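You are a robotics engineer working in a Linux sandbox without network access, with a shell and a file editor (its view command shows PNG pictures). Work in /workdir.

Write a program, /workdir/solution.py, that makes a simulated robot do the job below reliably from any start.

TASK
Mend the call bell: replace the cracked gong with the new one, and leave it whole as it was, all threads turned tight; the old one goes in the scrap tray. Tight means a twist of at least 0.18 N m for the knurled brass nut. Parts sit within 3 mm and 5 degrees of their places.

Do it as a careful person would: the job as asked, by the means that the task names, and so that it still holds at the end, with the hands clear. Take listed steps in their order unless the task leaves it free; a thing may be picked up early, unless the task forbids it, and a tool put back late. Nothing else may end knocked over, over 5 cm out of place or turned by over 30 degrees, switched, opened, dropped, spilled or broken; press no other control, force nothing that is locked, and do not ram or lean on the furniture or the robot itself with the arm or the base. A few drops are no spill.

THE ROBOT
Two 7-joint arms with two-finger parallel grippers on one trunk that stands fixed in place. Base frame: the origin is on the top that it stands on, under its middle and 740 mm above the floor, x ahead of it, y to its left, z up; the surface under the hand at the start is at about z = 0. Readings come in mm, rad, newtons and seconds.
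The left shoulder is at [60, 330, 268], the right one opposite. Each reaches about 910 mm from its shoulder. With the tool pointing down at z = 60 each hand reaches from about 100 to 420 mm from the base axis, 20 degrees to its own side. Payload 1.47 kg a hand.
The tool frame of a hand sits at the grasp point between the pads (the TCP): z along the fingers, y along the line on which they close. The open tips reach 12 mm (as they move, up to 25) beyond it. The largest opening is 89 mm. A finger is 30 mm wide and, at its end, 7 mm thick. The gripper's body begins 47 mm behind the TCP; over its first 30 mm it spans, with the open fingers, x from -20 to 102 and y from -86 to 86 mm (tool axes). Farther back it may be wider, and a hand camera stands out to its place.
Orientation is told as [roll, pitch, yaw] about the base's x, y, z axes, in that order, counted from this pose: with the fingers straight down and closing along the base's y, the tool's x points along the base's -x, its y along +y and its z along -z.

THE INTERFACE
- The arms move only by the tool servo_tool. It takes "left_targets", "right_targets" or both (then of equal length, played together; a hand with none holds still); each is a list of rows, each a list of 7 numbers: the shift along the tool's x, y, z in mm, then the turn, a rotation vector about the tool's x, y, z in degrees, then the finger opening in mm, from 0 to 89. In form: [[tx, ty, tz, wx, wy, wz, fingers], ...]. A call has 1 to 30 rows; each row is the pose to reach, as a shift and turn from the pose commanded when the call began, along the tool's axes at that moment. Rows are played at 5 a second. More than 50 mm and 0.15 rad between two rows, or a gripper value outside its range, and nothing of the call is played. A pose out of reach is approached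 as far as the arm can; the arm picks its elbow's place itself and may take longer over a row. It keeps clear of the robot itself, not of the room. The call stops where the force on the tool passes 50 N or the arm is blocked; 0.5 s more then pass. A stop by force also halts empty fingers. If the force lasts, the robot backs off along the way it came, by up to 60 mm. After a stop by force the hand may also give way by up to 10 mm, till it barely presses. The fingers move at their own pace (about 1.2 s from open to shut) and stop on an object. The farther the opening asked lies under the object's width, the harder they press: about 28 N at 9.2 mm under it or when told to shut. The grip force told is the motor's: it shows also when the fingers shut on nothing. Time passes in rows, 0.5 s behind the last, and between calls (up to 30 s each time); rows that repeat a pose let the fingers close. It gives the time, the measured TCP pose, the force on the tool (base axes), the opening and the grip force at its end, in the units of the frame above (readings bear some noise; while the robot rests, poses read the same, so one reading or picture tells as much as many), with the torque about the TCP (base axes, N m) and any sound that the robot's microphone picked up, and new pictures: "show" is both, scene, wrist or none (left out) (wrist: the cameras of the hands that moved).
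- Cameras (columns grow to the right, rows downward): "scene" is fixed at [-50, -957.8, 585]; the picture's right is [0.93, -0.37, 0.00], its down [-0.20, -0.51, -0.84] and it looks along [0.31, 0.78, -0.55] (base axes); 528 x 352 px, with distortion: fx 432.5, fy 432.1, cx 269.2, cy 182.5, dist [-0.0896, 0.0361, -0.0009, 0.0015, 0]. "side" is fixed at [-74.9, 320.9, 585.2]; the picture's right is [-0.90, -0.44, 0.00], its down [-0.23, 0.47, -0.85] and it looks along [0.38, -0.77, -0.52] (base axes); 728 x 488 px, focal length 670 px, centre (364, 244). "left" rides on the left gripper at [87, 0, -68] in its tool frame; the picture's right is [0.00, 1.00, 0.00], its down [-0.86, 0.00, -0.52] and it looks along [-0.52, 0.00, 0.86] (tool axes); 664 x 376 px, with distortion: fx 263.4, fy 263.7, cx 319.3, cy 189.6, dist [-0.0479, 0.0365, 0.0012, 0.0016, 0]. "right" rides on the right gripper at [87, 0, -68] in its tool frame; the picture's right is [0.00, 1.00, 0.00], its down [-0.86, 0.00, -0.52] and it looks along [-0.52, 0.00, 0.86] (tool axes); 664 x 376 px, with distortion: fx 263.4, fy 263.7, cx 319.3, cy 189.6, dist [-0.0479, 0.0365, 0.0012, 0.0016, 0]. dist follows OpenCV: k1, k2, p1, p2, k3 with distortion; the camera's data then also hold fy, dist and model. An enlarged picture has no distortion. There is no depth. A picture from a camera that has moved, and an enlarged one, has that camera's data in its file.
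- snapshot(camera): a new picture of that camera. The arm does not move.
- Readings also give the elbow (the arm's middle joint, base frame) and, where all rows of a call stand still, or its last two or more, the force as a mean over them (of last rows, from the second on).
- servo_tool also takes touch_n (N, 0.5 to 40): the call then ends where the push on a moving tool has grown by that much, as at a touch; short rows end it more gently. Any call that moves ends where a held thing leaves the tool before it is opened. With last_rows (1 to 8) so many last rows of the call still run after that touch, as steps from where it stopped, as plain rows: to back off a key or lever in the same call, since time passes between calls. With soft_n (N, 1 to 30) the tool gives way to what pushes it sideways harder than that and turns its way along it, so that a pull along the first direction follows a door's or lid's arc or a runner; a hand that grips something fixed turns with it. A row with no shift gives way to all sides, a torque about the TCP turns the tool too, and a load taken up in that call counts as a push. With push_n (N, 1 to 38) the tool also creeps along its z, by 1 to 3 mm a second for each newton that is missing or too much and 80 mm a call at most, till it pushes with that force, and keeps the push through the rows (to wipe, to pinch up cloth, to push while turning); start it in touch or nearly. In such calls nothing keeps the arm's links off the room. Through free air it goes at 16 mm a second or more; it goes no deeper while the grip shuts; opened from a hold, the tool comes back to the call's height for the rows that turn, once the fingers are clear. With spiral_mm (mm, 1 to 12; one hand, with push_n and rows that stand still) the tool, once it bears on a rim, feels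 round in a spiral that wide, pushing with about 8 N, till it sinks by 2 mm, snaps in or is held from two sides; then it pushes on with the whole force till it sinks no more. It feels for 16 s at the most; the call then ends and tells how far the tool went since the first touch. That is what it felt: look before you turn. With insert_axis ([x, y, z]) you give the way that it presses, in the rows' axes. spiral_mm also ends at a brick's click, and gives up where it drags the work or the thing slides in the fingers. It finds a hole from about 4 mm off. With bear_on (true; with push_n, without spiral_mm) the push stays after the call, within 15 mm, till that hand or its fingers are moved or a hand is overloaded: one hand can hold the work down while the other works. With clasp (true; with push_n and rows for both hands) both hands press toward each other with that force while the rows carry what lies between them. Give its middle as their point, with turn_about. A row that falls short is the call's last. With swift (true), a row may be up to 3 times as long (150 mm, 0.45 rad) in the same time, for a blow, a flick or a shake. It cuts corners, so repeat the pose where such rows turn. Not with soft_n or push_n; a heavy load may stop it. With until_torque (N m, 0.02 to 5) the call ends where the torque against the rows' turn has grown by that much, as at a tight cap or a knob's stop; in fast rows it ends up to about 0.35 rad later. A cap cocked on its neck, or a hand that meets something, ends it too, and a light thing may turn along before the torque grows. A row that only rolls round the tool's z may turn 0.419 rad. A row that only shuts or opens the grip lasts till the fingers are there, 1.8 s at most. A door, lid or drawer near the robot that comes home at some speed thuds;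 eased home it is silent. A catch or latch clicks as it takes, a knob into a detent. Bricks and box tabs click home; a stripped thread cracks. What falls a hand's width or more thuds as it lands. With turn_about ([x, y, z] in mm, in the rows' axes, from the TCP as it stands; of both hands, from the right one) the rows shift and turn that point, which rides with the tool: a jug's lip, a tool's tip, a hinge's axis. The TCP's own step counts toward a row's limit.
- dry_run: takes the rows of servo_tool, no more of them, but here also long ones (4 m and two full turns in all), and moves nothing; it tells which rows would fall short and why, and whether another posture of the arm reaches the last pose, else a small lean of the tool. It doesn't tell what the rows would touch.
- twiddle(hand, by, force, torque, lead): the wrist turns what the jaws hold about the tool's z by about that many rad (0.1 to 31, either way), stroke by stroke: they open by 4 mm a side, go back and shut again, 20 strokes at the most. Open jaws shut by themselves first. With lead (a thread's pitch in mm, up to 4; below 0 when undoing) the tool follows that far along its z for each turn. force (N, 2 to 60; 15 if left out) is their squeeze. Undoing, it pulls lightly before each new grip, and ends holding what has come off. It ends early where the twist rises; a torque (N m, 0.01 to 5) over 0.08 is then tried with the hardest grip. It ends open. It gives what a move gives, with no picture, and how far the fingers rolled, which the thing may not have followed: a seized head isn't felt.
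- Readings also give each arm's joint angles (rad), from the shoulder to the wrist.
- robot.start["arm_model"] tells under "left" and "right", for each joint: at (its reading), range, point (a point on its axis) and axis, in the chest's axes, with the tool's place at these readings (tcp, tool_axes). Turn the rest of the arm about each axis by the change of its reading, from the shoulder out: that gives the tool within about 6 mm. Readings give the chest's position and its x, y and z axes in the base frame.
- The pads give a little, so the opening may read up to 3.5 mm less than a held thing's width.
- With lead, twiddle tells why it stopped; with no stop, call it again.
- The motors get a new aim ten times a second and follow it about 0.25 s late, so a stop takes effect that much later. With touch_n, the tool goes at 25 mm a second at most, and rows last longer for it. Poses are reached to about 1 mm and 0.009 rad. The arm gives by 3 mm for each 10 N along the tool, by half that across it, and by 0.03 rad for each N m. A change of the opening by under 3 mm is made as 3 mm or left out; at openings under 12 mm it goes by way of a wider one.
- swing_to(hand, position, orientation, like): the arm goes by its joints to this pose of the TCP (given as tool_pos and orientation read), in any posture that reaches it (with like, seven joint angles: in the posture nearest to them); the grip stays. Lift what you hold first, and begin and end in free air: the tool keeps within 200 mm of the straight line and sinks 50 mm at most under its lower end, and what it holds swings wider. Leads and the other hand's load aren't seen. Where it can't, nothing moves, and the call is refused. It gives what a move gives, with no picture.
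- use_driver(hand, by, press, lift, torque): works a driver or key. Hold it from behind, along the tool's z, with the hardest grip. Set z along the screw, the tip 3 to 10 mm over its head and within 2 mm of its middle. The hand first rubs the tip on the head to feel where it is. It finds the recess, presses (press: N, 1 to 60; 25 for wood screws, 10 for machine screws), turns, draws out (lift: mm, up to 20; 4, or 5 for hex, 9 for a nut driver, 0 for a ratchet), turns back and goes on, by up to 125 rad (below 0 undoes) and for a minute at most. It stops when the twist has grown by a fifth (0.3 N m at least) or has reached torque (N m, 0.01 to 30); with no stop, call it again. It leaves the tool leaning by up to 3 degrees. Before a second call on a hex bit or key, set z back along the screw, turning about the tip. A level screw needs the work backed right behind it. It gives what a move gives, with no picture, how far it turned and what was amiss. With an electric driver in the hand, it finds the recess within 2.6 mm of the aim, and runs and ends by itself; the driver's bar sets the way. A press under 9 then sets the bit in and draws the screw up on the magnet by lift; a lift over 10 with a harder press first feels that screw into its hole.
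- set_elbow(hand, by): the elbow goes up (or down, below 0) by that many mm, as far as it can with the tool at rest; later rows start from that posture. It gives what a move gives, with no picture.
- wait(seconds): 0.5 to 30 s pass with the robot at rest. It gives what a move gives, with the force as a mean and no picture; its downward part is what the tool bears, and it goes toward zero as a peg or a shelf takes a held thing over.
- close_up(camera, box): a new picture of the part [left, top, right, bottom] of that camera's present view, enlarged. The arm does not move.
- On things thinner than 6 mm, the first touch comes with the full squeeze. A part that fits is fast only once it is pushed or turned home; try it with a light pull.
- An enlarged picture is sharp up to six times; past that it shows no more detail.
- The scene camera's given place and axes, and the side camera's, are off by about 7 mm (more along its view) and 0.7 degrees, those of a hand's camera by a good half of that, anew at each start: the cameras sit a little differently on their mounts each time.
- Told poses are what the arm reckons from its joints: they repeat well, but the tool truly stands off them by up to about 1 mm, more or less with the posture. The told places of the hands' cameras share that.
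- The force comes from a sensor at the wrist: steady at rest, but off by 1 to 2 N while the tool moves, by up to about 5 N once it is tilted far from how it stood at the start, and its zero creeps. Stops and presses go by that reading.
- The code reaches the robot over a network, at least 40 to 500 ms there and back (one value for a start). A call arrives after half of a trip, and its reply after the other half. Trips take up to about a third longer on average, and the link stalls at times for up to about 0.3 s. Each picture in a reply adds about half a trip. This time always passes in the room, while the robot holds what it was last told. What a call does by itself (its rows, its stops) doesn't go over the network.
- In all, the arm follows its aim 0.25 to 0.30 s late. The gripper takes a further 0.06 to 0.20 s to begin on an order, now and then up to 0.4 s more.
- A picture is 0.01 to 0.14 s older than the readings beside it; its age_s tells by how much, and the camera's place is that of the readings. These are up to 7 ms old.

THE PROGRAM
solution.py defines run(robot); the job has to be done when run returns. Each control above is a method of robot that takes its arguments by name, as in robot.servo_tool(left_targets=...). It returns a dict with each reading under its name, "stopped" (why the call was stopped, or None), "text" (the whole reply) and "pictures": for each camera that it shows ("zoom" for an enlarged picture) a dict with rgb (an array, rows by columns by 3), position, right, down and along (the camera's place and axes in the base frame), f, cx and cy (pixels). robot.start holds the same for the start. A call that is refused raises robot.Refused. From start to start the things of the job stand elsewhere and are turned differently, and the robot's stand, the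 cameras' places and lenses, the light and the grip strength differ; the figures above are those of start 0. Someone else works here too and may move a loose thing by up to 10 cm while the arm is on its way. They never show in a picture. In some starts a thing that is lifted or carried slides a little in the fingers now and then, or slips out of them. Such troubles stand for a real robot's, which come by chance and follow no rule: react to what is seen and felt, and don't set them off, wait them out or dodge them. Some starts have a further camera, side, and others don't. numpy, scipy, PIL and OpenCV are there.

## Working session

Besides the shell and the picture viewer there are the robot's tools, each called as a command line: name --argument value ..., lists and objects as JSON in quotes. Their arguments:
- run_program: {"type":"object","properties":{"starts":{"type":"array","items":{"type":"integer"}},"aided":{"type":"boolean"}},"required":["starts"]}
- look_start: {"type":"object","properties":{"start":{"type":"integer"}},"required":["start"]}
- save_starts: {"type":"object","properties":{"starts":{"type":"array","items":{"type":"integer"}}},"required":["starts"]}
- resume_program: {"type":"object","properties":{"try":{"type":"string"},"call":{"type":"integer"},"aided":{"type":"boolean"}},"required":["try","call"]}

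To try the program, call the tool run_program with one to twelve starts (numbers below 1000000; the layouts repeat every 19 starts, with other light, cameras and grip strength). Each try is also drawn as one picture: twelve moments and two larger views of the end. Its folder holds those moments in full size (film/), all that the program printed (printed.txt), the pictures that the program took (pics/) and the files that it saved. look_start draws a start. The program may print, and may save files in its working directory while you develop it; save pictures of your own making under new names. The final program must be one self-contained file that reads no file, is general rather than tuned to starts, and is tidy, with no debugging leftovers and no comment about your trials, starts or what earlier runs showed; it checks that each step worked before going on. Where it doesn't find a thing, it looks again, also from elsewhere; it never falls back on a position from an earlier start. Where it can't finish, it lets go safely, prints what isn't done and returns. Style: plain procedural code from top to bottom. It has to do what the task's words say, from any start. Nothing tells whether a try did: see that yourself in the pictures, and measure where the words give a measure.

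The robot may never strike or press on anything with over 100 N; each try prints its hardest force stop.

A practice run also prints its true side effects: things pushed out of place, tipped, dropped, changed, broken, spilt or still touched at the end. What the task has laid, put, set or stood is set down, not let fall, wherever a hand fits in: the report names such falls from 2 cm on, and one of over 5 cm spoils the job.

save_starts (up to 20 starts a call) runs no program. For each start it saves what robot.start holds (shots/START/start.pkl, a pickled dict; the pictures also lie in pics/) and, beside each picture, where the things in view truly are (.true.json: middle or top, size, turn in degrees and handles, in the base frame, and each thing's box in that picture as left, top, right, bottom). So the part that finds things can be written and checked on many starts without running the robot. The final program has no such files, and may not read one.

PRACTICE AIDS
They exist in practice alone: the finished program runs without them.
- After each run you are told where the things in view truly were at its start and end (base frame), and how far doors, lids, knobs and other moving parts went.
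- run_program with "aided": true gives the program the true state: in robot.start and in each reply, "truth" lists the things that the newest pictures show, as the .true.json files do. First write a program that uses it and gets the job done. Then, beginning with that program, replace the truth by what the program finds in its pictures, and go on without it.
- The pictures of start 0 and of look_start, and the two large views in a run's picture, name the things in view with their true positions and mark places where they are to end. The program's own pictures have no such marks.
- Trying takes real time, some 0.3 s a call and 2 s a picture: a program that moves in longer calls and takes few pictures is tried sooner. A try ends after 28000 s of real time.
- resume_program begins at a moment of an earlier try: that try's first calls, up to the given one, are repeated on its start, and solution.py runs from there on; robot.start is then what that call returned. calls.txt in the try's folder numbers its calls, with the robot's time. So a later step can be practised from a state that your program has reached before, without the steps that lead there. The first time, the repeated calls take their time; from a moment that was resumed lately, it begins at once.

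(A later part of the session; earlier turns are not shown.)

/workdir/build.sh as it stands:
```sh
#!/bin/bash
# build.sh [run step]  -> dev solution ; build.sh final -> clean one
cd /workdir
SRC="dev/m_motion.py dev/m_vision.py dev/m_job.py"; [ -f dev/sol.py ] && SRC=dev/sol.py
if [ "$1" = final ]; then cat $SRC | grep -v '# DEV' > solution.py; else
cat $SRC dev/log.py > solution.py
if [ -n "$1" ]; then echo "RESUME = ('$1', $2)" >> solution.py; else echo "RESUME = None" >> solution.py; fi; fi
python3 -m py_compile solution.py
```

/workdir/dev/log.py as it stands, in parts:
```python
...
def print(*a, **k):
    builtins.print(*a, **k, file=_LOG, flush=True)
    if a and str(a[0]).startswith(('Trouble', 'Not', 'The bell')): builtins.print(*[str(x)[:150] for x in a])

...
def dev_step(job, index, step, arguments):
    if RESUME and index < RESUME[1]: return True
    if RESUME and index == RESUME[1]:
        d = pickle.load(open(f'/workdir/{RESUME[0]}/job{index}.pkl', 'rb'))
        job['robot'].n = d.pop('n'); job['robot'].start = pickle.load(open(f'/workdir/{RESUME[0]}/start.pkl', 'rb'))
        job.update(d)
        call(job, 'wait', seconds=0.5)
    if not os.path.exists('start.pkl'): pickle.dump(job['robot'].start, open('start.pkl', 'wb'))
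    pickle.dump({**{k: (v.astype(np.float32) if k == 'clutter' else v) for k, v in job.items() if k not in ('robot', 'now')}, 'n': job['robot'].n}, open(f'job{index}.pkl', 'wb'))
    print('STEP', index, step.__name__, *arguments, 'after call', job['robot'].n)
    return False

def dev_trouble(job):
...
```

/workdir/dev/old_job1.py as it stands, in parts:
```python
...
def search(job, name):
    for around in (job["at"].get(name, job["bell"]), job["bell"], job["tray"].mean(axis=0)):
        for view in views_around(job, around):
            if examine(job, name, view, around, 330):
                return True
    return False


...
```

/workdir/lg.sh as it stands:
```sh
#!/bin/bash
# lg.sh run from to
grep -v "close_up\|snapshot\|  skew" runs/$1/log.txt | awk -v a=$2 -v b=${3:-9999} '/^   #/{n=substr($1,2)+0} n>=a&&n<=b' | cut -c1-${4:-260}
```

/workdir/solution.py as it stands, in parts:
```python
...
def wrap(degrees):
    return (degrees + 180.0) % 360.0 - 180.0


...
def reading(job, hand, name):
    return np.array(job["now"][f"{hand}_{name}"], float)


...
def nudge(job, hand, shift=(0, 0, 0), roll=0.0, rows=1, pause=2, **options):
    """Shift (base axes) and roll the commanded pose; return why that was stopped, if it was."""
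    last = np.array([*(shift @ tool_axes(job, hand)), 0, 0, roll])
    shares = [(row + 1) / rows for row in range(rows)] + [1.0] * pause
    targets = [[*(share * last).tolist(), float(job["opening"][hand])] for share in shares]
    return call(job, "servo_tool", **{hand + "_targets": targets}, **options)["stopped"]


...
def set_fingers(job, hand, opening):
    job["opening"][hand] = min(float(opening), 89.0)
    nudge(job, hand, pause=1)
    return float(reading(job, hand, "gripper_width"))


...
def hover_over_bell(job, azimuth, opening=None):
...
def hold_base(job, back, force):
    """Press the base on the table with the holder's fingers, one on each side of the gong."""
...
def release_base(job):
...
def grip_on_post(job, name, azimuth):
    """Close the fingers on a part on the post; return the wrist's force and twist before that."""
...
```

run_program --starts '[46,48,56,49,43]' --aided true

```text
start 46: the program ran to its end; ended at 968 s after 346 calls; force stops 0; side effects: none; picture: runs/028_start46/film.png
truly, at the start (base frame, mm): gong middle [195.0, 315.0, 13.0], turned -140.0 degrees; red collar middle [220.0, 120.0, 51.0], turned -90.0 degrees; knurled brass nut middle [220.0, 120.0, 61.0], turned -90.0 degrees; cream plunger cap middle [220.0, 120.0, 77.0], turned -90.0 degrees; cracked gong middle [220.0, 120.0, 34.0], turned -90.0 degrees; scrap top [159.0, -47.0, 4.0], turned -112.0 degrees; call bell leaflet middle [487.0, 173.0, 133.0], turned -88.0 degrees; black bell base middle [220.0, 120.0, 40.0], turned -90.0 degrees; brown cover frame middle [250.0, 495.0, 5.0], turned -3.0 degrees; scrap tray middle [159.0, -47.0, 15.0], turned -112.0 degrees; red lens middle [260.0, 625.0, 6.0], turned -90.0 degrees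; green fuse carrier middle [340.0, 650.0, 11.0], turned -91.0 degrees
truly, at the end (base frame, mm): gong middle [218.0, 123.0, 34.0], turned -119.0 degrees; red collar middle [218.0, 124.0, 51.0], turned -140.0 degrees; knurled brass nut middle [218.0, 123.0, 61.0], turned -143.0 degrees; cream plunger cap middle [218.0, 123.0, 77.0], turned -136.0 degrees; cracked gong middle [163.0, -41.0, 17.0], turned -111.0 degrees; scrap top [159.0, -47.0, 4.0], turned -112.0 degrees; black bell base middle [218.0, 123.0, 40.0], turned -109.0 degrees; call bell leaflet middle [487.0, 173.0, 133.0], turned -88.0 degrees; scrap tray middle [159.0, -47.0, 15.0], turned -112.0 degrees
The bell is mended and the cracked gong is in the scrap tray.

start 48: the program ran to its end; ended at 801 s after 302 calls; force stops 0; side effects: none; picture: runs/028_start48/film.png
truly, at the start (base frame, mm): gong middle [418.0, 258.0, 13.0], turned 40.0 degrees; red collar middle [311.0, 141.0, 51.0], turned -135.0 degrees; knurled brass nut middle [311.0, 141.0, 61.0], turned -135.0 degrees; cream plunger cap middle [311.0, 141.0, 77.0], turned -135.0 degrees; cracked gong middle [311.0, 141.0, 34.0], turned -135.0 degrees; scrap top [170.0, 8.0, 4.0], turned -119.0 degrees; call bell leaflet middle [533.0, -20.0, 133.0], turned -135.0 degrees; brown cover frame middle [598.0, 385.0, 5.0], turned -48.0 degrees; brown fan knob middle [615.0, 552.0, 7.0], turned -137.0 degrees; black bell base middle [311.0, 141.0, 40.0], turned -135.0 degrees; red lens middle [697.0, 470.0, 6.0], turned -135.0 degrees
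truly, at the end (base frame, mm): gong middle [312.0, 142.0, 34.0], turned 35.0 degrees; red collar middle [312.0, 143.0, 51.0], turned -155.0 degrees; knurled brass nut middle [312.0, 143.0, 61.0], turned 84.0 degrees; cream plunger cap middle [312.0, 143.0, 77.0], turned -132.0 degrees; cracked gong middle [173.0, 10.0, 17.0], turned -162.0 degrees; scrap top [170.0, 8.0, 4.0], turned -119.0 degrees; black bell base middle [312.0, 143.0, 40.0], turned -136.0 degrees; scrap tray middle [170.0, 8.0, 15.0], turned -119.0 degrees; call bell leaflet middle [533.0, -20.0, 133.0], turned -135.0 degrees
The bell is mended and the cracked gong is in the scrap tray.

start 56: the program ran to its end; ended at 873 s after 316 calls; force stops 0; side effects: none; picture: runs/028_start56/film.png
truly, at the start (base frame, mm): gong middle [217.0, -303.0, 13.0], turned -80.0 degrees; red collar middle [320.0, -280.0, 51.0], turned -90.0 degrees; knurled brass nut middle [320.0, -280.0, 61.0], turned -90.0 degrees; cream plunger cap middle [320.0, -280.0, 77.0], turned -90.0 degrees; cracked gong middle [320.0, -280.0, 34.0], turned -90.0 degrees; scrap top [324.0, -492.0, 4.0], turned -53.0 degrees; call bell leaflet middle [566.0, -349.0, 133.0], turned -93.0 degrees; brown cover frame middle [350.0, 95.0, 5.0], turned -3.0 degrees; scrap tray middle [324.0, -492.0, 15.0], turned -53.0 degrees; black bell base middle [320.0, -280.0, 40.0], turned -90.0 degrees; red lens middle [360.0, 225.0, 6.0], turned -90.0 degrees; green fuse carrier middle [440.0, 250.0, 11.0], turned -91.0 degrees
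truly, at the end (base frame, mm): gong middle [317.0, -279.0, 34.0], turned -87.0 degrees; red collar middle [317.0, -279.0, 51.0], turned -103.0 degrees; knurled brass nut middle [317.0, -279.0, 61.0], turned 52.0 degrees; cream plunger cap middle [317.0, -279.0, 77.0], turned -93.0 degrees; cracked gong middle [324.0, -492.0, 17.0], turned -83.0 degrees; scrap top [325.0, -492.0, 4.0], turned -53.0 degrees; black bell base middle [317.0, -279.0, 40.0], turned -95.0 degrees; brown fan knob middle [245.0, 225.0, 7.0], turned -92.0 degrees; brown cover frame middle [350.0, 95.0, 5.0], turned -3.0 degrees; red lens middle [360.0, 225.0, 6.0], turned -90.0 degrees; call bell leaflet middle [566.0, -349.0, 133.0], turned -93.0 degrees; scrap tray middle [325.0, -492.0, 15.0], turned -53.0 degrees; green fuse carrier middle [440.0, 250.0, 11.0], turned -91.0 degrees
The bell is mended and the cracked gong is in the scrap tray.

start 49: the program ran to its end; ended at 766 s after 286 calls; force stops 0; side effects: none; picture: runs/028_start49/film.png
truly, at the start (base frame, mm): gong middle [434.0, -205.0, 13.0], turned -83.0 degrees; red collar middle [320.0, -280.0, 51.0], turned -90.0 degrees; knurled brass nut middle [320.0, -280.0, 61.0], turned -90.0 degrees; cream plunger cap middle [320.0, -280.0, 77.0], turned -90.0 degrees; cracked gong middle [320.0, -280.0, 34.0], turned -90.0 degrees; scrap top [321.0, -520.0, 4.0], turned -114.0 degrees; brown cover frame middle [350.0, 95.0, 5.0], turned -3.0 degrees; black bell base middle [320.0, -280.0, 40.0], turned -90.0 degrees; scrap tray middle [321.0, -520.0, 15.0], turned -114.0 degrees; call bell leaflet middle [599.0, -349.0, 133.0], turned -89.0 degrees; red lens middle [360.0, 225.0, 6.0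], turned -90.0 degrees
truly, at the end (base frame, mm): gong middle [318.0, -282.0, 34.0], turned -83.0 degrees; red collar middle [317.0, -283.0, 51.0], turned -99.0 degrees; knurled brass nut middle [318.0, -283.0, 61.0], turned 1.0 degrees; cream plunger cap middle [318.0, -283.0, 77.0], turned -94.0 degrees; cracked gong middle [320.0, -522.0, 17.0], turned -78.0 degrees; scrap top [321.0, -520.0, 4.0], turned -114.0 degrees; black bell base middle [318.0, -283.0, 40.0], turned -88.0 degrees; brown fan knob middle [245.0, 225.0, 7.0], turned -92.0 degrees; brown cover frame middle [350.0, 95.0, 5.0], turned -3.0 degrees; red lens middle [360.0, 225.0, 6.0], turned -90.0 degrees; call bell leaflet middle [599.0, -349.0, 133.0], turned -89.0 degrees; scrap tray middle [321.0, -520.0, 15.0], turned -114.0 degrees; green fuse carrier middle [440.0, 250.0, 11.0], turned -91.0 degrees
The bell is mended and the cracked gong is in the scrap tray.

start 43: the program ran to its end; ended at 806 s after 298 calls; force stops 0; side effects: none; picture: runs/028_start43/film.png
truly, at the start (base frame, mm): gong middle [291.0, -246.0, 13.0], turned -110.0 degrees; red collar middle [270.0, -380.0, 51.0], turned -90.0 degrees; knurled brass nut middle [270.0, -380.0, 61.0], turned -90.0 degrees; cream plunger cap middle [270.0, -380.0, 77.0], turned -90.0 degrees; cracked gong middle [270.0, -380.0, 34.0], turned -90.0 degrees; scrap top [255.0, -590.0, 4.0], turned -80.0 degrees; brown cover frame middle [300.0, -5.0, 5.0], turned -3.0 degrees; red lens middle [310.0, 125.0, 6.0], turned -90.0 degrees; green fuse carrier middle [390.0, 150.0, 11.0], turned -91.0 degrees; brown fan knob middle [195.0, 125.0, 7.0], turned -92.0 degrees; scrap tray middle [255.0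, -590.0, 15.0], turned -80.0 degrees
truly, at the end (base frame, mm): gong middle [263.0, -384.0, 34.0], turned -116.0 degrees; red collar middle [264.0, -384.0, 51.0], turned -64.0 degrees; knurled brass nut middle [263.0, -384.0, 61.0], turned 57.0 degrees; cream plunger cap middle [263.0, -384.0, 77.0], turned -80.0 degrees; cracked gong middle [254.0, -591.0, 17.0], turned -90.0 degrees; scrap top [255.0, -590.0, 4.0], turned -80.0 degrees; black bell base middle [263.0, -384.0, 40.0], turned -89.0 degrees; brown fan knob middle [195.0, 125.0, 7.0], turned -92.0 degrees; red lens middle [310.0, 125.0, 6.0], turned -90.0 degrees; call bell leaflet middle [529.0, -464.0, 133.0], turned -89.0 degrees; brown cover frame middle [300.0, -5.0, 5.0], turned -3.0 degrees; green fuse carrier middle [390.0, 150.0, 11.0], turned -91.0 degrees; scrap tray middle [255.0, -590.0, 15.0], turned -80.0 degrees
The bell is mended and the cracked gong is in the scrap tray.
```

```bash
cd /workdir
cat > summ.py <<'E'
import sys,re,glob
for d in sorted(sum([glob.glob('runs/'+a+'*') for a in sys.argv[1:]],[])):
    print('==',d); base=None; last=''; step=''; out=[]; nut=None; by=None; snug=None
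    for l in open(d+'/log.txt'):
        if l.startswith('STEP'):
            step=l.split()[1]
            if 'tighten' in l and nut is not None: snug=nut-by
            if 'fit_cap' in l and snug is not None: out.append('past-snug %d'%((snug-(nut-by)+180)%360-180))
        if l.startswith('   #'): last=' '.join(l.split()[:3])+(' spiral' if 'first touch' in l else '')
        m=re.search(r'nut \[[^]]*\] y(-?\d+)',l)
        if m and 'TRUE' in l: nut=int(m[1])
        m=re.search(r'base \[(-?\d+), (-?\d+), (\d+)\] y(-?\d+) t(\d+)',l)
        if m:
            b=list(map(int,m.groups())); by=b[3]
            if base and (abs(b[0]-base[0])+abs(b[1]-base[1])>=3 or abs(b[3]-base[3])>=4 or b[4]>1 or b[2]>41):
                out.append(f's{step} {last} base{[x-y for x,y in zip(b,base)]}'); base=b
            base=base or b
        if l.startswith('TWIST'): out.append('T'+l.split()[1])
        if l.startswith('Trouble'): out.append(f's{step} {last} '+l.strip())
        if l.startswith('INHAND'): out.append(re.sub(r'\s+',' ',l[7:].strip()))
        if l.startswith('LIE'): out.append(l.strip())
        if 'heard' in l and not re.search('heard: (pop|snap)\s*$',l): out.append(last+' '+l[l.index('heard'):].strip()[:30])
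    print(' | '.join(out))
E
python3 summ.py 028; grep -n "STEP\|LANE" runs/028_start46/log.txt | cut -c1-200
```

```text
== runs/028_start43
T0.06 | s4 #93 tw r base[-1, 0, 0, 4, 0] | new gong [-0.38 -0.08 0. ] 0.83 -0.34 | collar [0.15 0.01 0. ] 0.99 -0.18 | nut [0.13 0.19 0. ] 0.99 -0.12 | s9 #190 se r base[-2, -1, 0, 0, 0] | s9 #191 se r spiral base[-4, -3, 0, -2, 0] | T0.19 | T0.29 | T0.27 | past-snug 15 | cap [ 0.14 0.07 -0. ] 0.94 -0.1
== runs/028_start46
T0.13 | T0.01 | new gong [-0.48 0.04 -0. ] 0.79 0.01 | collar [ 0.4 0.26 -0. ] 0.99 -0.07 | nut [-0.84 0.3 0. ] 0.89 0.04 | s9 #224 tw l base[-1, 2, 0, -7, 0] | s9 #225 tw l base[-1, 1, 0, -6, 0] | s9 #226 tw l base[0, 0, 0, -5, 0] | T0.25 | T0.31 | past-snug 9 | LIE cap 0.83 [204.9 277.5   0.6 135.    2.8] [[0.47, -0.12], [0.67, -0.07], [0.78, -0.25]] | cap [0.42 0.01 0. ] 0.88 -0.04
== runs/028_start48
T0.12 | T0.01 | new gong [-0.16 -0.41 0. ] 0.92 -0.12 | collar [-0.1 0.15 0. ] 0.99 0.0 | nut [ 0.71 -0.12 0. ] 0.88 -0.09 | s9 #206 se l base[1, 2, 0, 1, 0] | T0.28 | T0.26 | past-snug 12 | cap [ 0.06 -0. -0. ] 0.85 -0.02
== runs/028_start49
T0.09 | new gong [0.59 0.16 0. ] 0.85 -0.63 | collar [ 0.38 0.01 -0. ] 0.97 -0.16 | nut [-0.06 -0.09 -0. ] 0.93 -0.19 | s9 #192 tw r base[-2, -1, 0, 6, 0] | T0.25 | s10 #246 se r base[-1, -2, 0, -4, 0] | T0.25 | past-snug 6 | cap [-0.03 0.31 -0. ] 0.83 -0.09
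== runs/028_start56
T0.01 | LIE new gong 1.1 [ 210.9 -211.6   -0.4    0.     0. ] [[0.99, -0.36], [1.0, -0.29], [0.9, -0.23]] | new gong [ 0.39 -0.17 0. ] 0.97 -0.43 | s7 #190 se r spiral base[-2, -2, 0, 0, 0] | collar [ 0.12 -0.27 -0. ] 1.0 -0.17 | nut [ 0.35 -0.15 -0. ] 0.96 -0.15 | s9 #230 tw r base[-1, 4, 0, -3, 0] | T0.31 | T0.29 | past-snug 6 | cap [ 0.09 -0.06 -0. ] 0.9 -0.1
2:STEP 0 find_bell after call 0
9:STEP 1 survey after call 6
31:STEP 2 clear_lane after call 24
32:LANE [0.9, 1.3, 0.1, 0.6, 0.6, 0.9, 1.1, 0.3, 1.3, 2.3, 1.5, 0.7, 0.8] 45 115 97
33:LANE [0.9, 1.3, 0.1, 0.6, 0.6, 0.9, 1.1, 0.3, 1.3, 2.3, 1.5, 0.7, 0.8] 45 115 97
34:STEP 3 put_aside cap after call 24
40:LANE [0.8, 1.0, 0.4, 0.9, 0.9, 1.0, 1.0, 0.4, 1.4, 2.3, 1.8, 1.1, 0.8] 45 115 97
92:STEP 4 put_aside nut after call 64
175:STEP 5 put_aside collar after call 116
201:STEP 6 scrap_gong after call 131
236:STEP 7 fit_loose new gong after call 152
302:STEP 8 fit_loose collar after call 189
336:STEP 9 screw_nut after call 208
377:STEP 10 tighten_nut after call 231
378:LANE [1.7, 1.3, 0.9, 0.2, 0.6, 0.7, 0.8, 1.0, 2.7, 3.3, 3.5, 3.0, 3.1] 48 119 97
379:LANE [1.7, 1.3, 0.9, 0.2, 0.6, 0.7, 0.8, 1.0, 2.7, 3.3, 3.5, 3.0, 3.1] 48 119 97
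380:LANE [1.7, 1.3, 0.9, 0.2, 0.6, 0.7, 0.8, 1.0, 2.7, 3.3, 3.5, 3.0, 3.1] 48 119 97
445:STEP 11 fit_cap after call 280/workdir/summ.py:22: SyntaxWarning: invalid escape sequence '\s'
  if 'heard' in l and not re.search('heard: (pop|snap)\s*$',l): out.append(last+' '+l[l.index('heard'):].strip()[:30])
```

```bash
cd /workdir && sed -i "s/re.search('heard/re.search(r'heard/" summ.py; ./lg.sh 028_start46 222 228 230; echo; ./lg.sh 028_start49 191 250 200 | grep -v "BELL\|LANE" | sed 's/red collar[^;]*;//; s/ gong [^;]*;//' | awk '/TRUE/{printf "%s",$0; next}{printf "\n%s",$0}' | sed 's/  */ /g' | cut -c1-190
```

```text
   #222 se l t576 219.9 120.1 109.3 63.2 -0.1 F 0.2 0.0 -0.6 Tz 0.0 w 25.2 g 28 | 
      TRUE nut [220, 121, 87] y-4 t0
   #223 se l t579 219.8 119.6 90.5 63.2 -0.1 F 1.1 -1.2 -3.0 Tz -0.01 w 24.8 g 28 | stopped in row 12 (left hand): touch
      TRUE gong [220, 120, 34] y-99 t0; nut [220, 121, 68] y-7 t0; base [220, 121, 40] y-90 t0
LANDED nut [-0.2  -0.64  0.2 ]
LANDED nut [-0.2  -0.64  0.2 ]
   #224 tw l t638 219.7 120.9 87.6 -247.4 0.3 F 0.0 -0.2 -0.5 Tz -0.01 w 38.0 g 0 | fingers rolled: 17.977 / strokes: 6
      TRUE gong [219, 121, 34] y-107 t0; red collar [219, 122, 52] y-126 t0; nut [219, 122, 65] y41 t0; base [219, 122, 40] y-97 t0
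   #225 tw l t704 218.4 122.5 83.6 -258.3 0.7 F 0.2 0.0 -0.1 Tz 0.0 w 38.0 g 0 | fingers rolled: 15.882 / strokes: 6
      TRUE gong [218, 122, 34] y-112 t0; red collar [218, 123, 52] y-131 t0; nut [218, 123, 62] y-150 t0; base [218, 123, 40] y-103 t0
   #226 tw l t742 218.8 123.0 80.9 -176.9 0.4 F -0.1 0.1 -0.3 Tz -0.01 w 37.6 g 0 | fingers rolled: 5.393 / strokes: 4 / stopped: the twist at the wrist rose to the torque asked for
      TRUE gong [218, 123, 34] y-118 t0; red collar [218, 124, 51] y-137 t0; nut [218, 123, 61] y-133 t0; base [218, 123, 40] y-108 t0
   #227 se l t744 218.8 122.9 80.8 -176.9 0.4 F -0.2 0.0 -0.4 Tz -0.01 w 50.8 g 0 | 
   #228 se l t746 218.8 123.4 129.9 -176.9 0.3 F 0.0 0.1 -0.2 Tz -0.01 w 50.8 g 0 | 


 #191 tw r t590 317.8 -280.3 85.1 -183.5 0.3 F -0.4 0.1 -0.8 Tz 0.0 w 38.0 g 0 | fingers rolled: 15.708 / strokes: 6 TRUE nut [318, -280, 62] y-40 t0
 #192 tw r t626 318.3 -280.0 83.8 -71.2 0.4 F -0.2 0.0 -0.9 Tz 0.0 w 37.6 g 0 | fingers rolled: 4.922 / strokes: 4 / stopped: the twist at the wrist rose to the torque asked for TRUE nut [31
 #193 se r t628 318.3 -280.0 83.8 -71.2 0.4 F -0.2 -0.1 -0.9 Tz 0.0 w 50.8 g 0 | 
 #194 se r t630 318.1 -280.0 130.1 -71.2 0.1 F 0.0 -0.3 -1.3 Tz -0.01 w 50.8 g 0 | 
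 #195 se r t631 319.1 -280.5 130.0 -71.2 0.1 F -0.1 -0.2 -1.3 Tz 0.0 w 40.8 g 0 | 
POST nut [0.18 0.06 0.06] 0.74 0.02
STEP 10 tighten_nut after call 197
 #198 se r t635 318.6 -280.6 129.7 -94.1 0.1 F -0.1 -0.2 -1.2 Tz 0.0 w 79.6 g 0 | 
 #200 se r t637 312.6 -340.3 200.0 -94.1 0.1 F -0.1 -0.1 -1.4 Tz -0.01 w 79.6 g 0 | 
 #201 sw l t639 296.5 -3.9 248.2 -54.5 36.5 F -0.1 -0.1 -0.4 Tz 0.02 w 72.4 g 0 | 
 #202 sw l t643 296.0 -3.7 248.7 -79.2 63.1 F -0.5 -0.2 -0.9 Tz 0.06 w 72.4 g 0 | 
 #203 sw l t645 324.0 -208.3 121.2 -94.2 67.1 F 0.0 -0.1 -0.8 Tz 0.0 w 72.4 g 0 | 
 #205 se l t646 321.4 -219.2 76.8 -94.3 67.1 F -0.1 -0.3 -0.8 Tz 0.01 w 66.4 g 0 | 
 #206 se l t650 320.2 -249.3 44.0 -93.8 66.7 F -0.1 -0.1 -0.9 Tz -0.01 w 66.4 g 0 | 
 #207 se l t652 320.5 -249.2 35.0 -94.2 67.1 F -0.1 -0.2 -0.3 Tz -0.03 w 66.4 g 0 | stopped in row 9 (left hand): touch
 #208 se l t653 321.0 -249.5 34.6 -94.5 67.4 F -1.0 2.8 7.1 Tz -0.14 w 66.8 g 2 | 
 #209 se l t654 320.9 -249.5 34.5 -94.5 67.6 F -0.9 3.3 8.9 Tz -0.16 w 67.2 g 2 | 
 #210 se l t656 320.9 -249.4 34.5 -94.5 67.8 F -0.5 1.6 9.3 Tz -0.12 w 66.8 g 2 | 
 #211 se r t658 317.7 -282.2 130.4 -94.1 0.1 F -0.1 -0.4 -1.1 Tz 0.0 w 40.8 g 0 | 
 #213 se r t660 317.9 -280.5 129.7 -76.2 0.1 F -0.3 -0.4 -1.3 Tz 0.0 w 40.8 g 0 | 
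 #214 se r t663 318.2 -280.4 84.4 -76.2 -0.3 F -0.4 -0.1 -1.0 Tz -0.01 w 40.8 g 0 | 
 #216 se r t665 318.2 -280.4 84.6 -76.2 -0.3 F -0.6 -0.2 -0.7 Tz 0.0 w 26.0 g 28 | 
 #217 se r t666 318.2 -280.2 84.6 -78.8 -0.2 F -0.2 0.5 -1.5 Tz 0.15 w 26.0 g 28 | TRUE gong [318, -280, 34] y-78 t0
 #218 se r t668 318.2 -280.3 84.6 -81.9 -0.2 F -0.3 -0.4 -1.1 Tz 0.14 w 26.0 g 27 | 
 #219 se r t669 318.2 -280.1 84.6 -84.8 -0.2 F -0.4 0.0 -1.2 Tz 0.12 w 26.0 g 28 | TRUE red collar [318, -280, 51] y-92 t0
 #220 se r t670 318.3 -279.9 84.6 -87.7 -0.2 F -0.2 0.6 -1.3 Tz 0.1 w 25.6 g 28 | TRUE nut [318, -281, 61] y10 t0
 #221 se r t672 318.3 -280.3 84.6 -90.9 -0.3 F 0.2 0.2 -1.2 Tz 0.07 w 25.6 g 28 | 
 #222 se r t673 318.3 -280.4 84.6 -94.0 -0.3 F -0.2 -0.3 -1.7 Tz 0.0 w 25.2 g 28 | 
 #223 se r t675 318.3 -280.1 84.6 -96.8 -0.3 F 0.3 0.9 -1.4 Tz 0.11 w 24.8 g 28 | 
 #224 se r t676 318.4 -280.4 84.6 -99.4 0.0 F 0.0 -1.1 -1.2 Tz 0.16 w 24.8 g 28 | 
 #225 se r t678 318.5 -280.2 84.6 -102.6 0.1 F -0.1 0.3 -1.4 Tz 0.23 w 25.2 g 28 | TRUE nut [318, -281, 61] y8 t0; base [318, -281, 40] y-85 t0
 #226 se r t679 318.2 -280.7 84.6 -105.5 0.0 F 1.3 -0.6 -1.5 Tz 0.17 w 25.2 g 28 | TRUE nut [318, -281, 61] y6 t0
 #227 se r t680 318.3 -280.6 84.6 -108.3 0.0 F 0.3 -0.2 -1.3 Tz 0.24 w 25.2 g 28 | TRUE gong [318, -281, 34] y-80 t0
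 #228 se r t682 318.5 -280.4 84.6 -111.6 0.0 F 0.0 0.1 -1.3 Tz 0.23 w 25.6 g 28 | TRUE nut [318, -282, 61] y5 t0; base [318, -282, 40] y-86 t0
 #229 se r t683 318.5 -280.4 84.6 -112.2 0.0 F -0.4 0.0 -1.4 Tz 0.0 w 41.6 g 0 | 
TWIST 0.25
 #230 se r t686 317.7 -280.8 84.6 -76.0 -0.1 F -0.4 -0.2 -1.0 Tz 0.0 w 41.6 g 0 | 
 #231 se r t687 318.1 -280.9 83.4 -76.0 -0.1 F -0.2 0.1 -1.1 Tz 0.0 w 41.6 g 0 | 
 #233 se r t688 317.1 -281.5 83.6 -76.0 -0.4 F -0.1 -0.2 -1.0 Tz -0.01 w 41.6 g 0 | 
 #234 se r t689 317.7 -281.6 83.8 -76.0 -0.4 F 2.4 0.5 -1.0 Tz 0.02 w 25.6 g 28 | 
 #235 se r t691 317.6 -281.3 83.8 -78.7 -0.3 F 0.4 2.7 -1.5 Tz 0.18 w 25.6 g 28 | 
 #236 se r t692 317.6 -281.6 83.8 -81.7 -0.1 F 0.0 -0.6 -1.5 Tz 0.2 w 26.0 g 28 | TRUE nut [318, -282, 61] y4 t0
 #237 se r t694 317.6 -281.4 83.8 -84.6 -0.1 F 0.1 0.2 -1.3 Tz 0.17 w 26.0 g 28 | TRUE nut [318, -282, 61] y3 t0
 #238 se r t695 317.6 -281.2 83.7 -87.5 -0.1 F 0.2 0.9 -1.6 Tz 0.2 w 26.0 g 28 | 
 #239 se r t696 317.6 -281.5 83.8 -90.8 -0.2 F -0.6 -0.1 -0.5 Tz 0.15 w 26.0 g 28 | TRUE red collar [318, -282, 51] y-97 t0
 #240 se r t698 317.7 -281.5 83.7 -93.9 -0.2 F 0.1 0.0 -1.8 Tz 0.13 w 25.6 g 28 | TRUE base [318, -282, 40] y-87 t0
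 #241 se r t699 317.7 -281.4 83.8 -97.1 -0.3 F 1.3 2.0 -1.5 Tz 0.08 w 25.6 g 28 | 
 #242 se r t701 317.6 -281.8 83.8 -100.0 -0.3 F 0.1 -0.1 -1.4 Tz 0.06 w 25.2 g 28 | 
 #243 se r t702 317.7 -281.8 83.8 -102.8 -0.3 F -0.3 0.2 -1.4 Tz 0.03 w 24.8 g 27 | 
 #244 se r t704 317.8 -281.6 83.8 -105.8 -0.3 F -0.2 0.2 -1.0 Tz 0.2 w 24.8 g 28 | TRUE nut [318, -282, 61] y2 t0
 #245 se r t705 317.7 -281.9 83.8 -108.9 -0.4 F 1.5 1.1 -1.5 Tz 0.18 w 24.8 g 28 | TRUE nut [318, -283, 61] y2 t0; base [318, -283, 40] y-87 t0
 #246 se r t706 317.6 -282.1 83.7 -111.7 0.0 F -0.5 -1.2 -0.5 Tz 0.24 w 25.2 g 28 | TRUE nut [317, -283, 61] y1 t0; base [317, -283, 40] y-88 t0
 #247 se r t708 317.6 -282.1 83.8 -112.2 0.0 F -0.5 0.3 -1.0 Tz -0.01 w 41.2 g 0 | 
TWIST 0.25
 #248 se r t710 312.8 -342.0 200.1 -94.1 -0.3 F -0.2 -0.1 -1.1 Tz -0.01 w 41.2 g 0 | 
 #249 se l t712 319.1 -248.7 52.2 -94.1 66.9 F 0.1 -0.2 -0.9 Tz -0.02 w 72.0 g 0 | 
 #250 se l t714 324.2 -204.8 121.8 -94.4 67.7 F 0.1 -0.1 -1.0 Tz -0.03 w 72.0 g 0 | 
```

```bash
cd /workdir && python3 - <<'E'
s=open('dev/log.py').read()
s=s.replace("""    print('STEP', index, step.__name__, *arguments, 'after call', job['robot'].n)
""","""    print('STEP', index, step.__name__, *arguments, 'after call', job['robot'].n)
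    if 'experiment' in globals(): return experiment(job, index)
""")
open('dev/log.py','w').write(s)
s=open('build.sh').read()
s=s.replace('if [ -n "$1" ]; then echo','[ -n "$3" ] && cat $3 >> solution.py\nif [ -n "$1" ]; then echo')
open('build.sh','w').write(s)
E
cat > dev/x1.py <<'E'
def experiment(job, index):
    hand = job['worker']; R = job['robot']
    def rel():
        T = R.truth
        return wrap(T['knurled brass nut'][1] - T['black bell base'][1])
    release_base(job)
    hold_base(job, 20, 14)
    hover_over_bell(job, job['azimuth'], 41)
    zero = rel()
    for step, n, limit in ((-1.5, 30, 9), (1.5, 36, 0.3), (1.5, 36, 0.32), (-1.5, 30, 9)):
        _, idle = grip_on_post(job, 'nut', job['azimuth'] + 24 * np.sign(step))
        out = []
        for _ in range(n):
            nudge(job, hand, roll=step, rows=2)
            t = reading(job, hand, 'ft_torque')[2] - idle
            out.append('%d:%.2f' % (wrap(zero - rel()), t))
            if abs(t) > limit or wrap(zero - rel()) < -22: 
                if step < 0 or abs(t) > limit: break
        set_fingers(job, hand, 41)
        builtins.print('CURVE', step, ' '.join(out))
    raise SystemExit
E
grep STEP runs/028_start56/log.txt; ./build.sh runs/028_start56 11 dev/x1.py
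```

```text
STEP 0 find_bell after call 0
STEP 1 survey after call 6
STEP 2 clear_lane after call 24
STEP 3 put_aside cap after call 24
STEP 4 put_aside nut after call 61
STEP 5 put_aside collar after call 102
STEP 6 scrap_gong after call 118
STEP 7 fit_loose new gong after call 138
STEP 8 fit_loose collar after call 195
STEP 9 screw_nut after call 215
STEP 10 tighten_nut after call 237
STEP 11 fit_cap after call 281
```

resume_program --try "028_start56" --call 281 --aided true

```text
start 56: the program crashed; ended at 969 s after 98 calls; force stops 0; side effects: cb base is still touched; picture: runs/029_start56/film.png
truly, at the start (base frame, mm): gong middle [217.0, -303.0, 13.0], turned -80.0 degrees; red collar middle [320.0, -280.0, 51.0], turned -90.0 degrees; knurled brass nut middle [320.0, -280.0, 61.0], turned -90.0 degrees; cream plunger cap middle [320.0, -280.0, 77.0], turned -90.0 degrees; cracked gong middle [320.0, -280.0, 34.0], turned -90.0 degrees; scrap top [324.0, -492.0, 4.0], turned -53.0 degrees; call bell leaflet middle [566.0, -349.0, 133.0], turned -93.0 degrees; brown cover frame middle [350.0, 95.0, 5.0], turned -3.0 degrees; scrap tray middle [324.0, -492.0, 15.0], turned -53.0 degrees; black bell base middle [320.0, -280.0, 40.0], turned -90.0 degrees; red lens middle [360.0, 225.0, 6.0], turned -90.0 degrees; green fuse carrier middle [440.0, 250.0, 11.0], turned -91.0 degrees
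truly, at the end (base frame, mm): gong middle [316.0, -282.0, 34.0], turned -92.0 degrees; red collar middle [315.0, -283.0, 51.0], turned -108.0 degrees; knurled brass nut middle [315.0, -282.0, 61.0], turned 44.0 degrees; cream plunger cap middle [403.0, -360.0, 7.0], turned -93.0 degrees; cracked gong middle [324.0, -492.0, 17.0], turned -83.0 degrees; scrap top [325.0, -492.0, 4.0], turned -53.0 degrees; black bell base middle [315.0, -282.0, 40.0], turned -100.0 degrees; scrap tray middle [325.0, -492.0, 15.0], turned -53.0 degrees; call bell leaflet middle [566.0, -349.0, 133.0], turned -93.0 degrees; brown cover frame middle [350.0, 95.0, 5.0], turned -3.0 degrees
CURVE -1.5 -1:-0.21 -1:-0.20 -2:-0.21 -2:-0.17 -3:-0.16 -3:-0.15 -4:-0.21 -4:-0.13 -5:-0.13 -5:-0.12 -5:-0.19 -6:-0.11 -6:-0.12 -7:-0.08 -7:-0.07 -7:-0.10 -7:-0.08 -8:-0.05 -8:-0.05 -8:0.00 -8:-0.02 -8:-0.08 -8:-0.12 -10:-0.09 -11:-0.08 -13:-0.07 -14:-0.05 -16:-0.03 -17:-0.04 -19:-0.03
CURVE 1.5 -18:0.05 -17:0.06 -16:0.07 -14:0.01 -13:0.08 -12:0.07 -11:0.09 -10:0.11 -9:0.12 -8:0.13 -7:0.15 -6:0.16 -5:0.17 -4:0.20 -2:0.24 -3:0.25 -1:0.26 -1:0.16 -1:0.23 -1:0.25 0:0.20 0:0.23 1:0.23 1:0.22 1:0.21 2:0.21 2:0.18 2:0.19 3:0.16 3:0.18 3:0.19 4:0.16 3:0.17 3:0.16 3:0.15 3:0.15
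Traceback (most recent call last):
  File "solution.py", line 1421, in run
    try: _run(Logged(robot))
         ~~~~^^^^^^^^^^^^^^^
  File "solution.py", line 1349, in run
    if dev_step(job, index, step[0], step[1:]): continue  # DEV
       ~~~~~~~~^^^^^^^^^^^^^^^^^^^^^^^^^^^^^^^
  File "solution.py", line 1411, in dev_step
    if 'experiment' in globals(): return experiment(job, index)
                                         ~~~~~~~~~~^^^^^^^^^^^^
  File "solution.py", line 1433, in experiment
    _, idle = grip_on_post(job, 'nut', job['azimuth'] + 24 * np.sign(step))
              ~~~~~~~~~~~~^^^^^^^^^^^^^^^^^^^^^^^^^^^^^^^^^^^^^^^^^^^^^^^^^
  File "solution.py", line 1074, in grip_on_post
    need(check_bell(job, 0.3) and apart(job["bell"], pose) < 3, "the bell has moved")
    ~~~~^^^^^^^^^^^^^^^^^^^^^^^^^^^^^^^^^^^^^^^^^^^^^^^^^^^^^^^^^^^^^^^^^^^^^^^^^^^^^
  File "solution.py", line 63, in need
    raise RuntimeError(trouble)
RuntimeError: the bell has moved
```

```bash
cd /workdir && ls && cat build.sh && wc -l dev/m_*.py dev/log.py
```

```text
__pycache__
build.sh
dev
lg.sh
mont.py
pics
runs
shots
solution.py
start0
summ.py
tr.py
#!/bin/bash
# build.sh [run step]  -> dev solution ; build.sh final -> clean one
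cd /workdir
SRC="dev/m_motion.py dev/m_vision.py dev/m_job.py"; [ -f dev/sol.py ] && SRC=dev/sol.py
if [ "$1" = final ]; then cat $SRC | grep -v '# DEV' > solution.py; else
cat $SRC dev/log.py > solution.py
[ -n "$3" ] && cat $3 >> solution.py
if [ -n "$1" ]; then echo "RESUME = ('$1', $2)" >> solution.py; else echo "RESUME = None" >> solution.py; fi; fi
python3 -m py_compile solution.py
  797 dev/m_job.py
  304 dev/m_motion.py
  258 dev/m_vision.py
   63 dev/log.py
 1422 total
```

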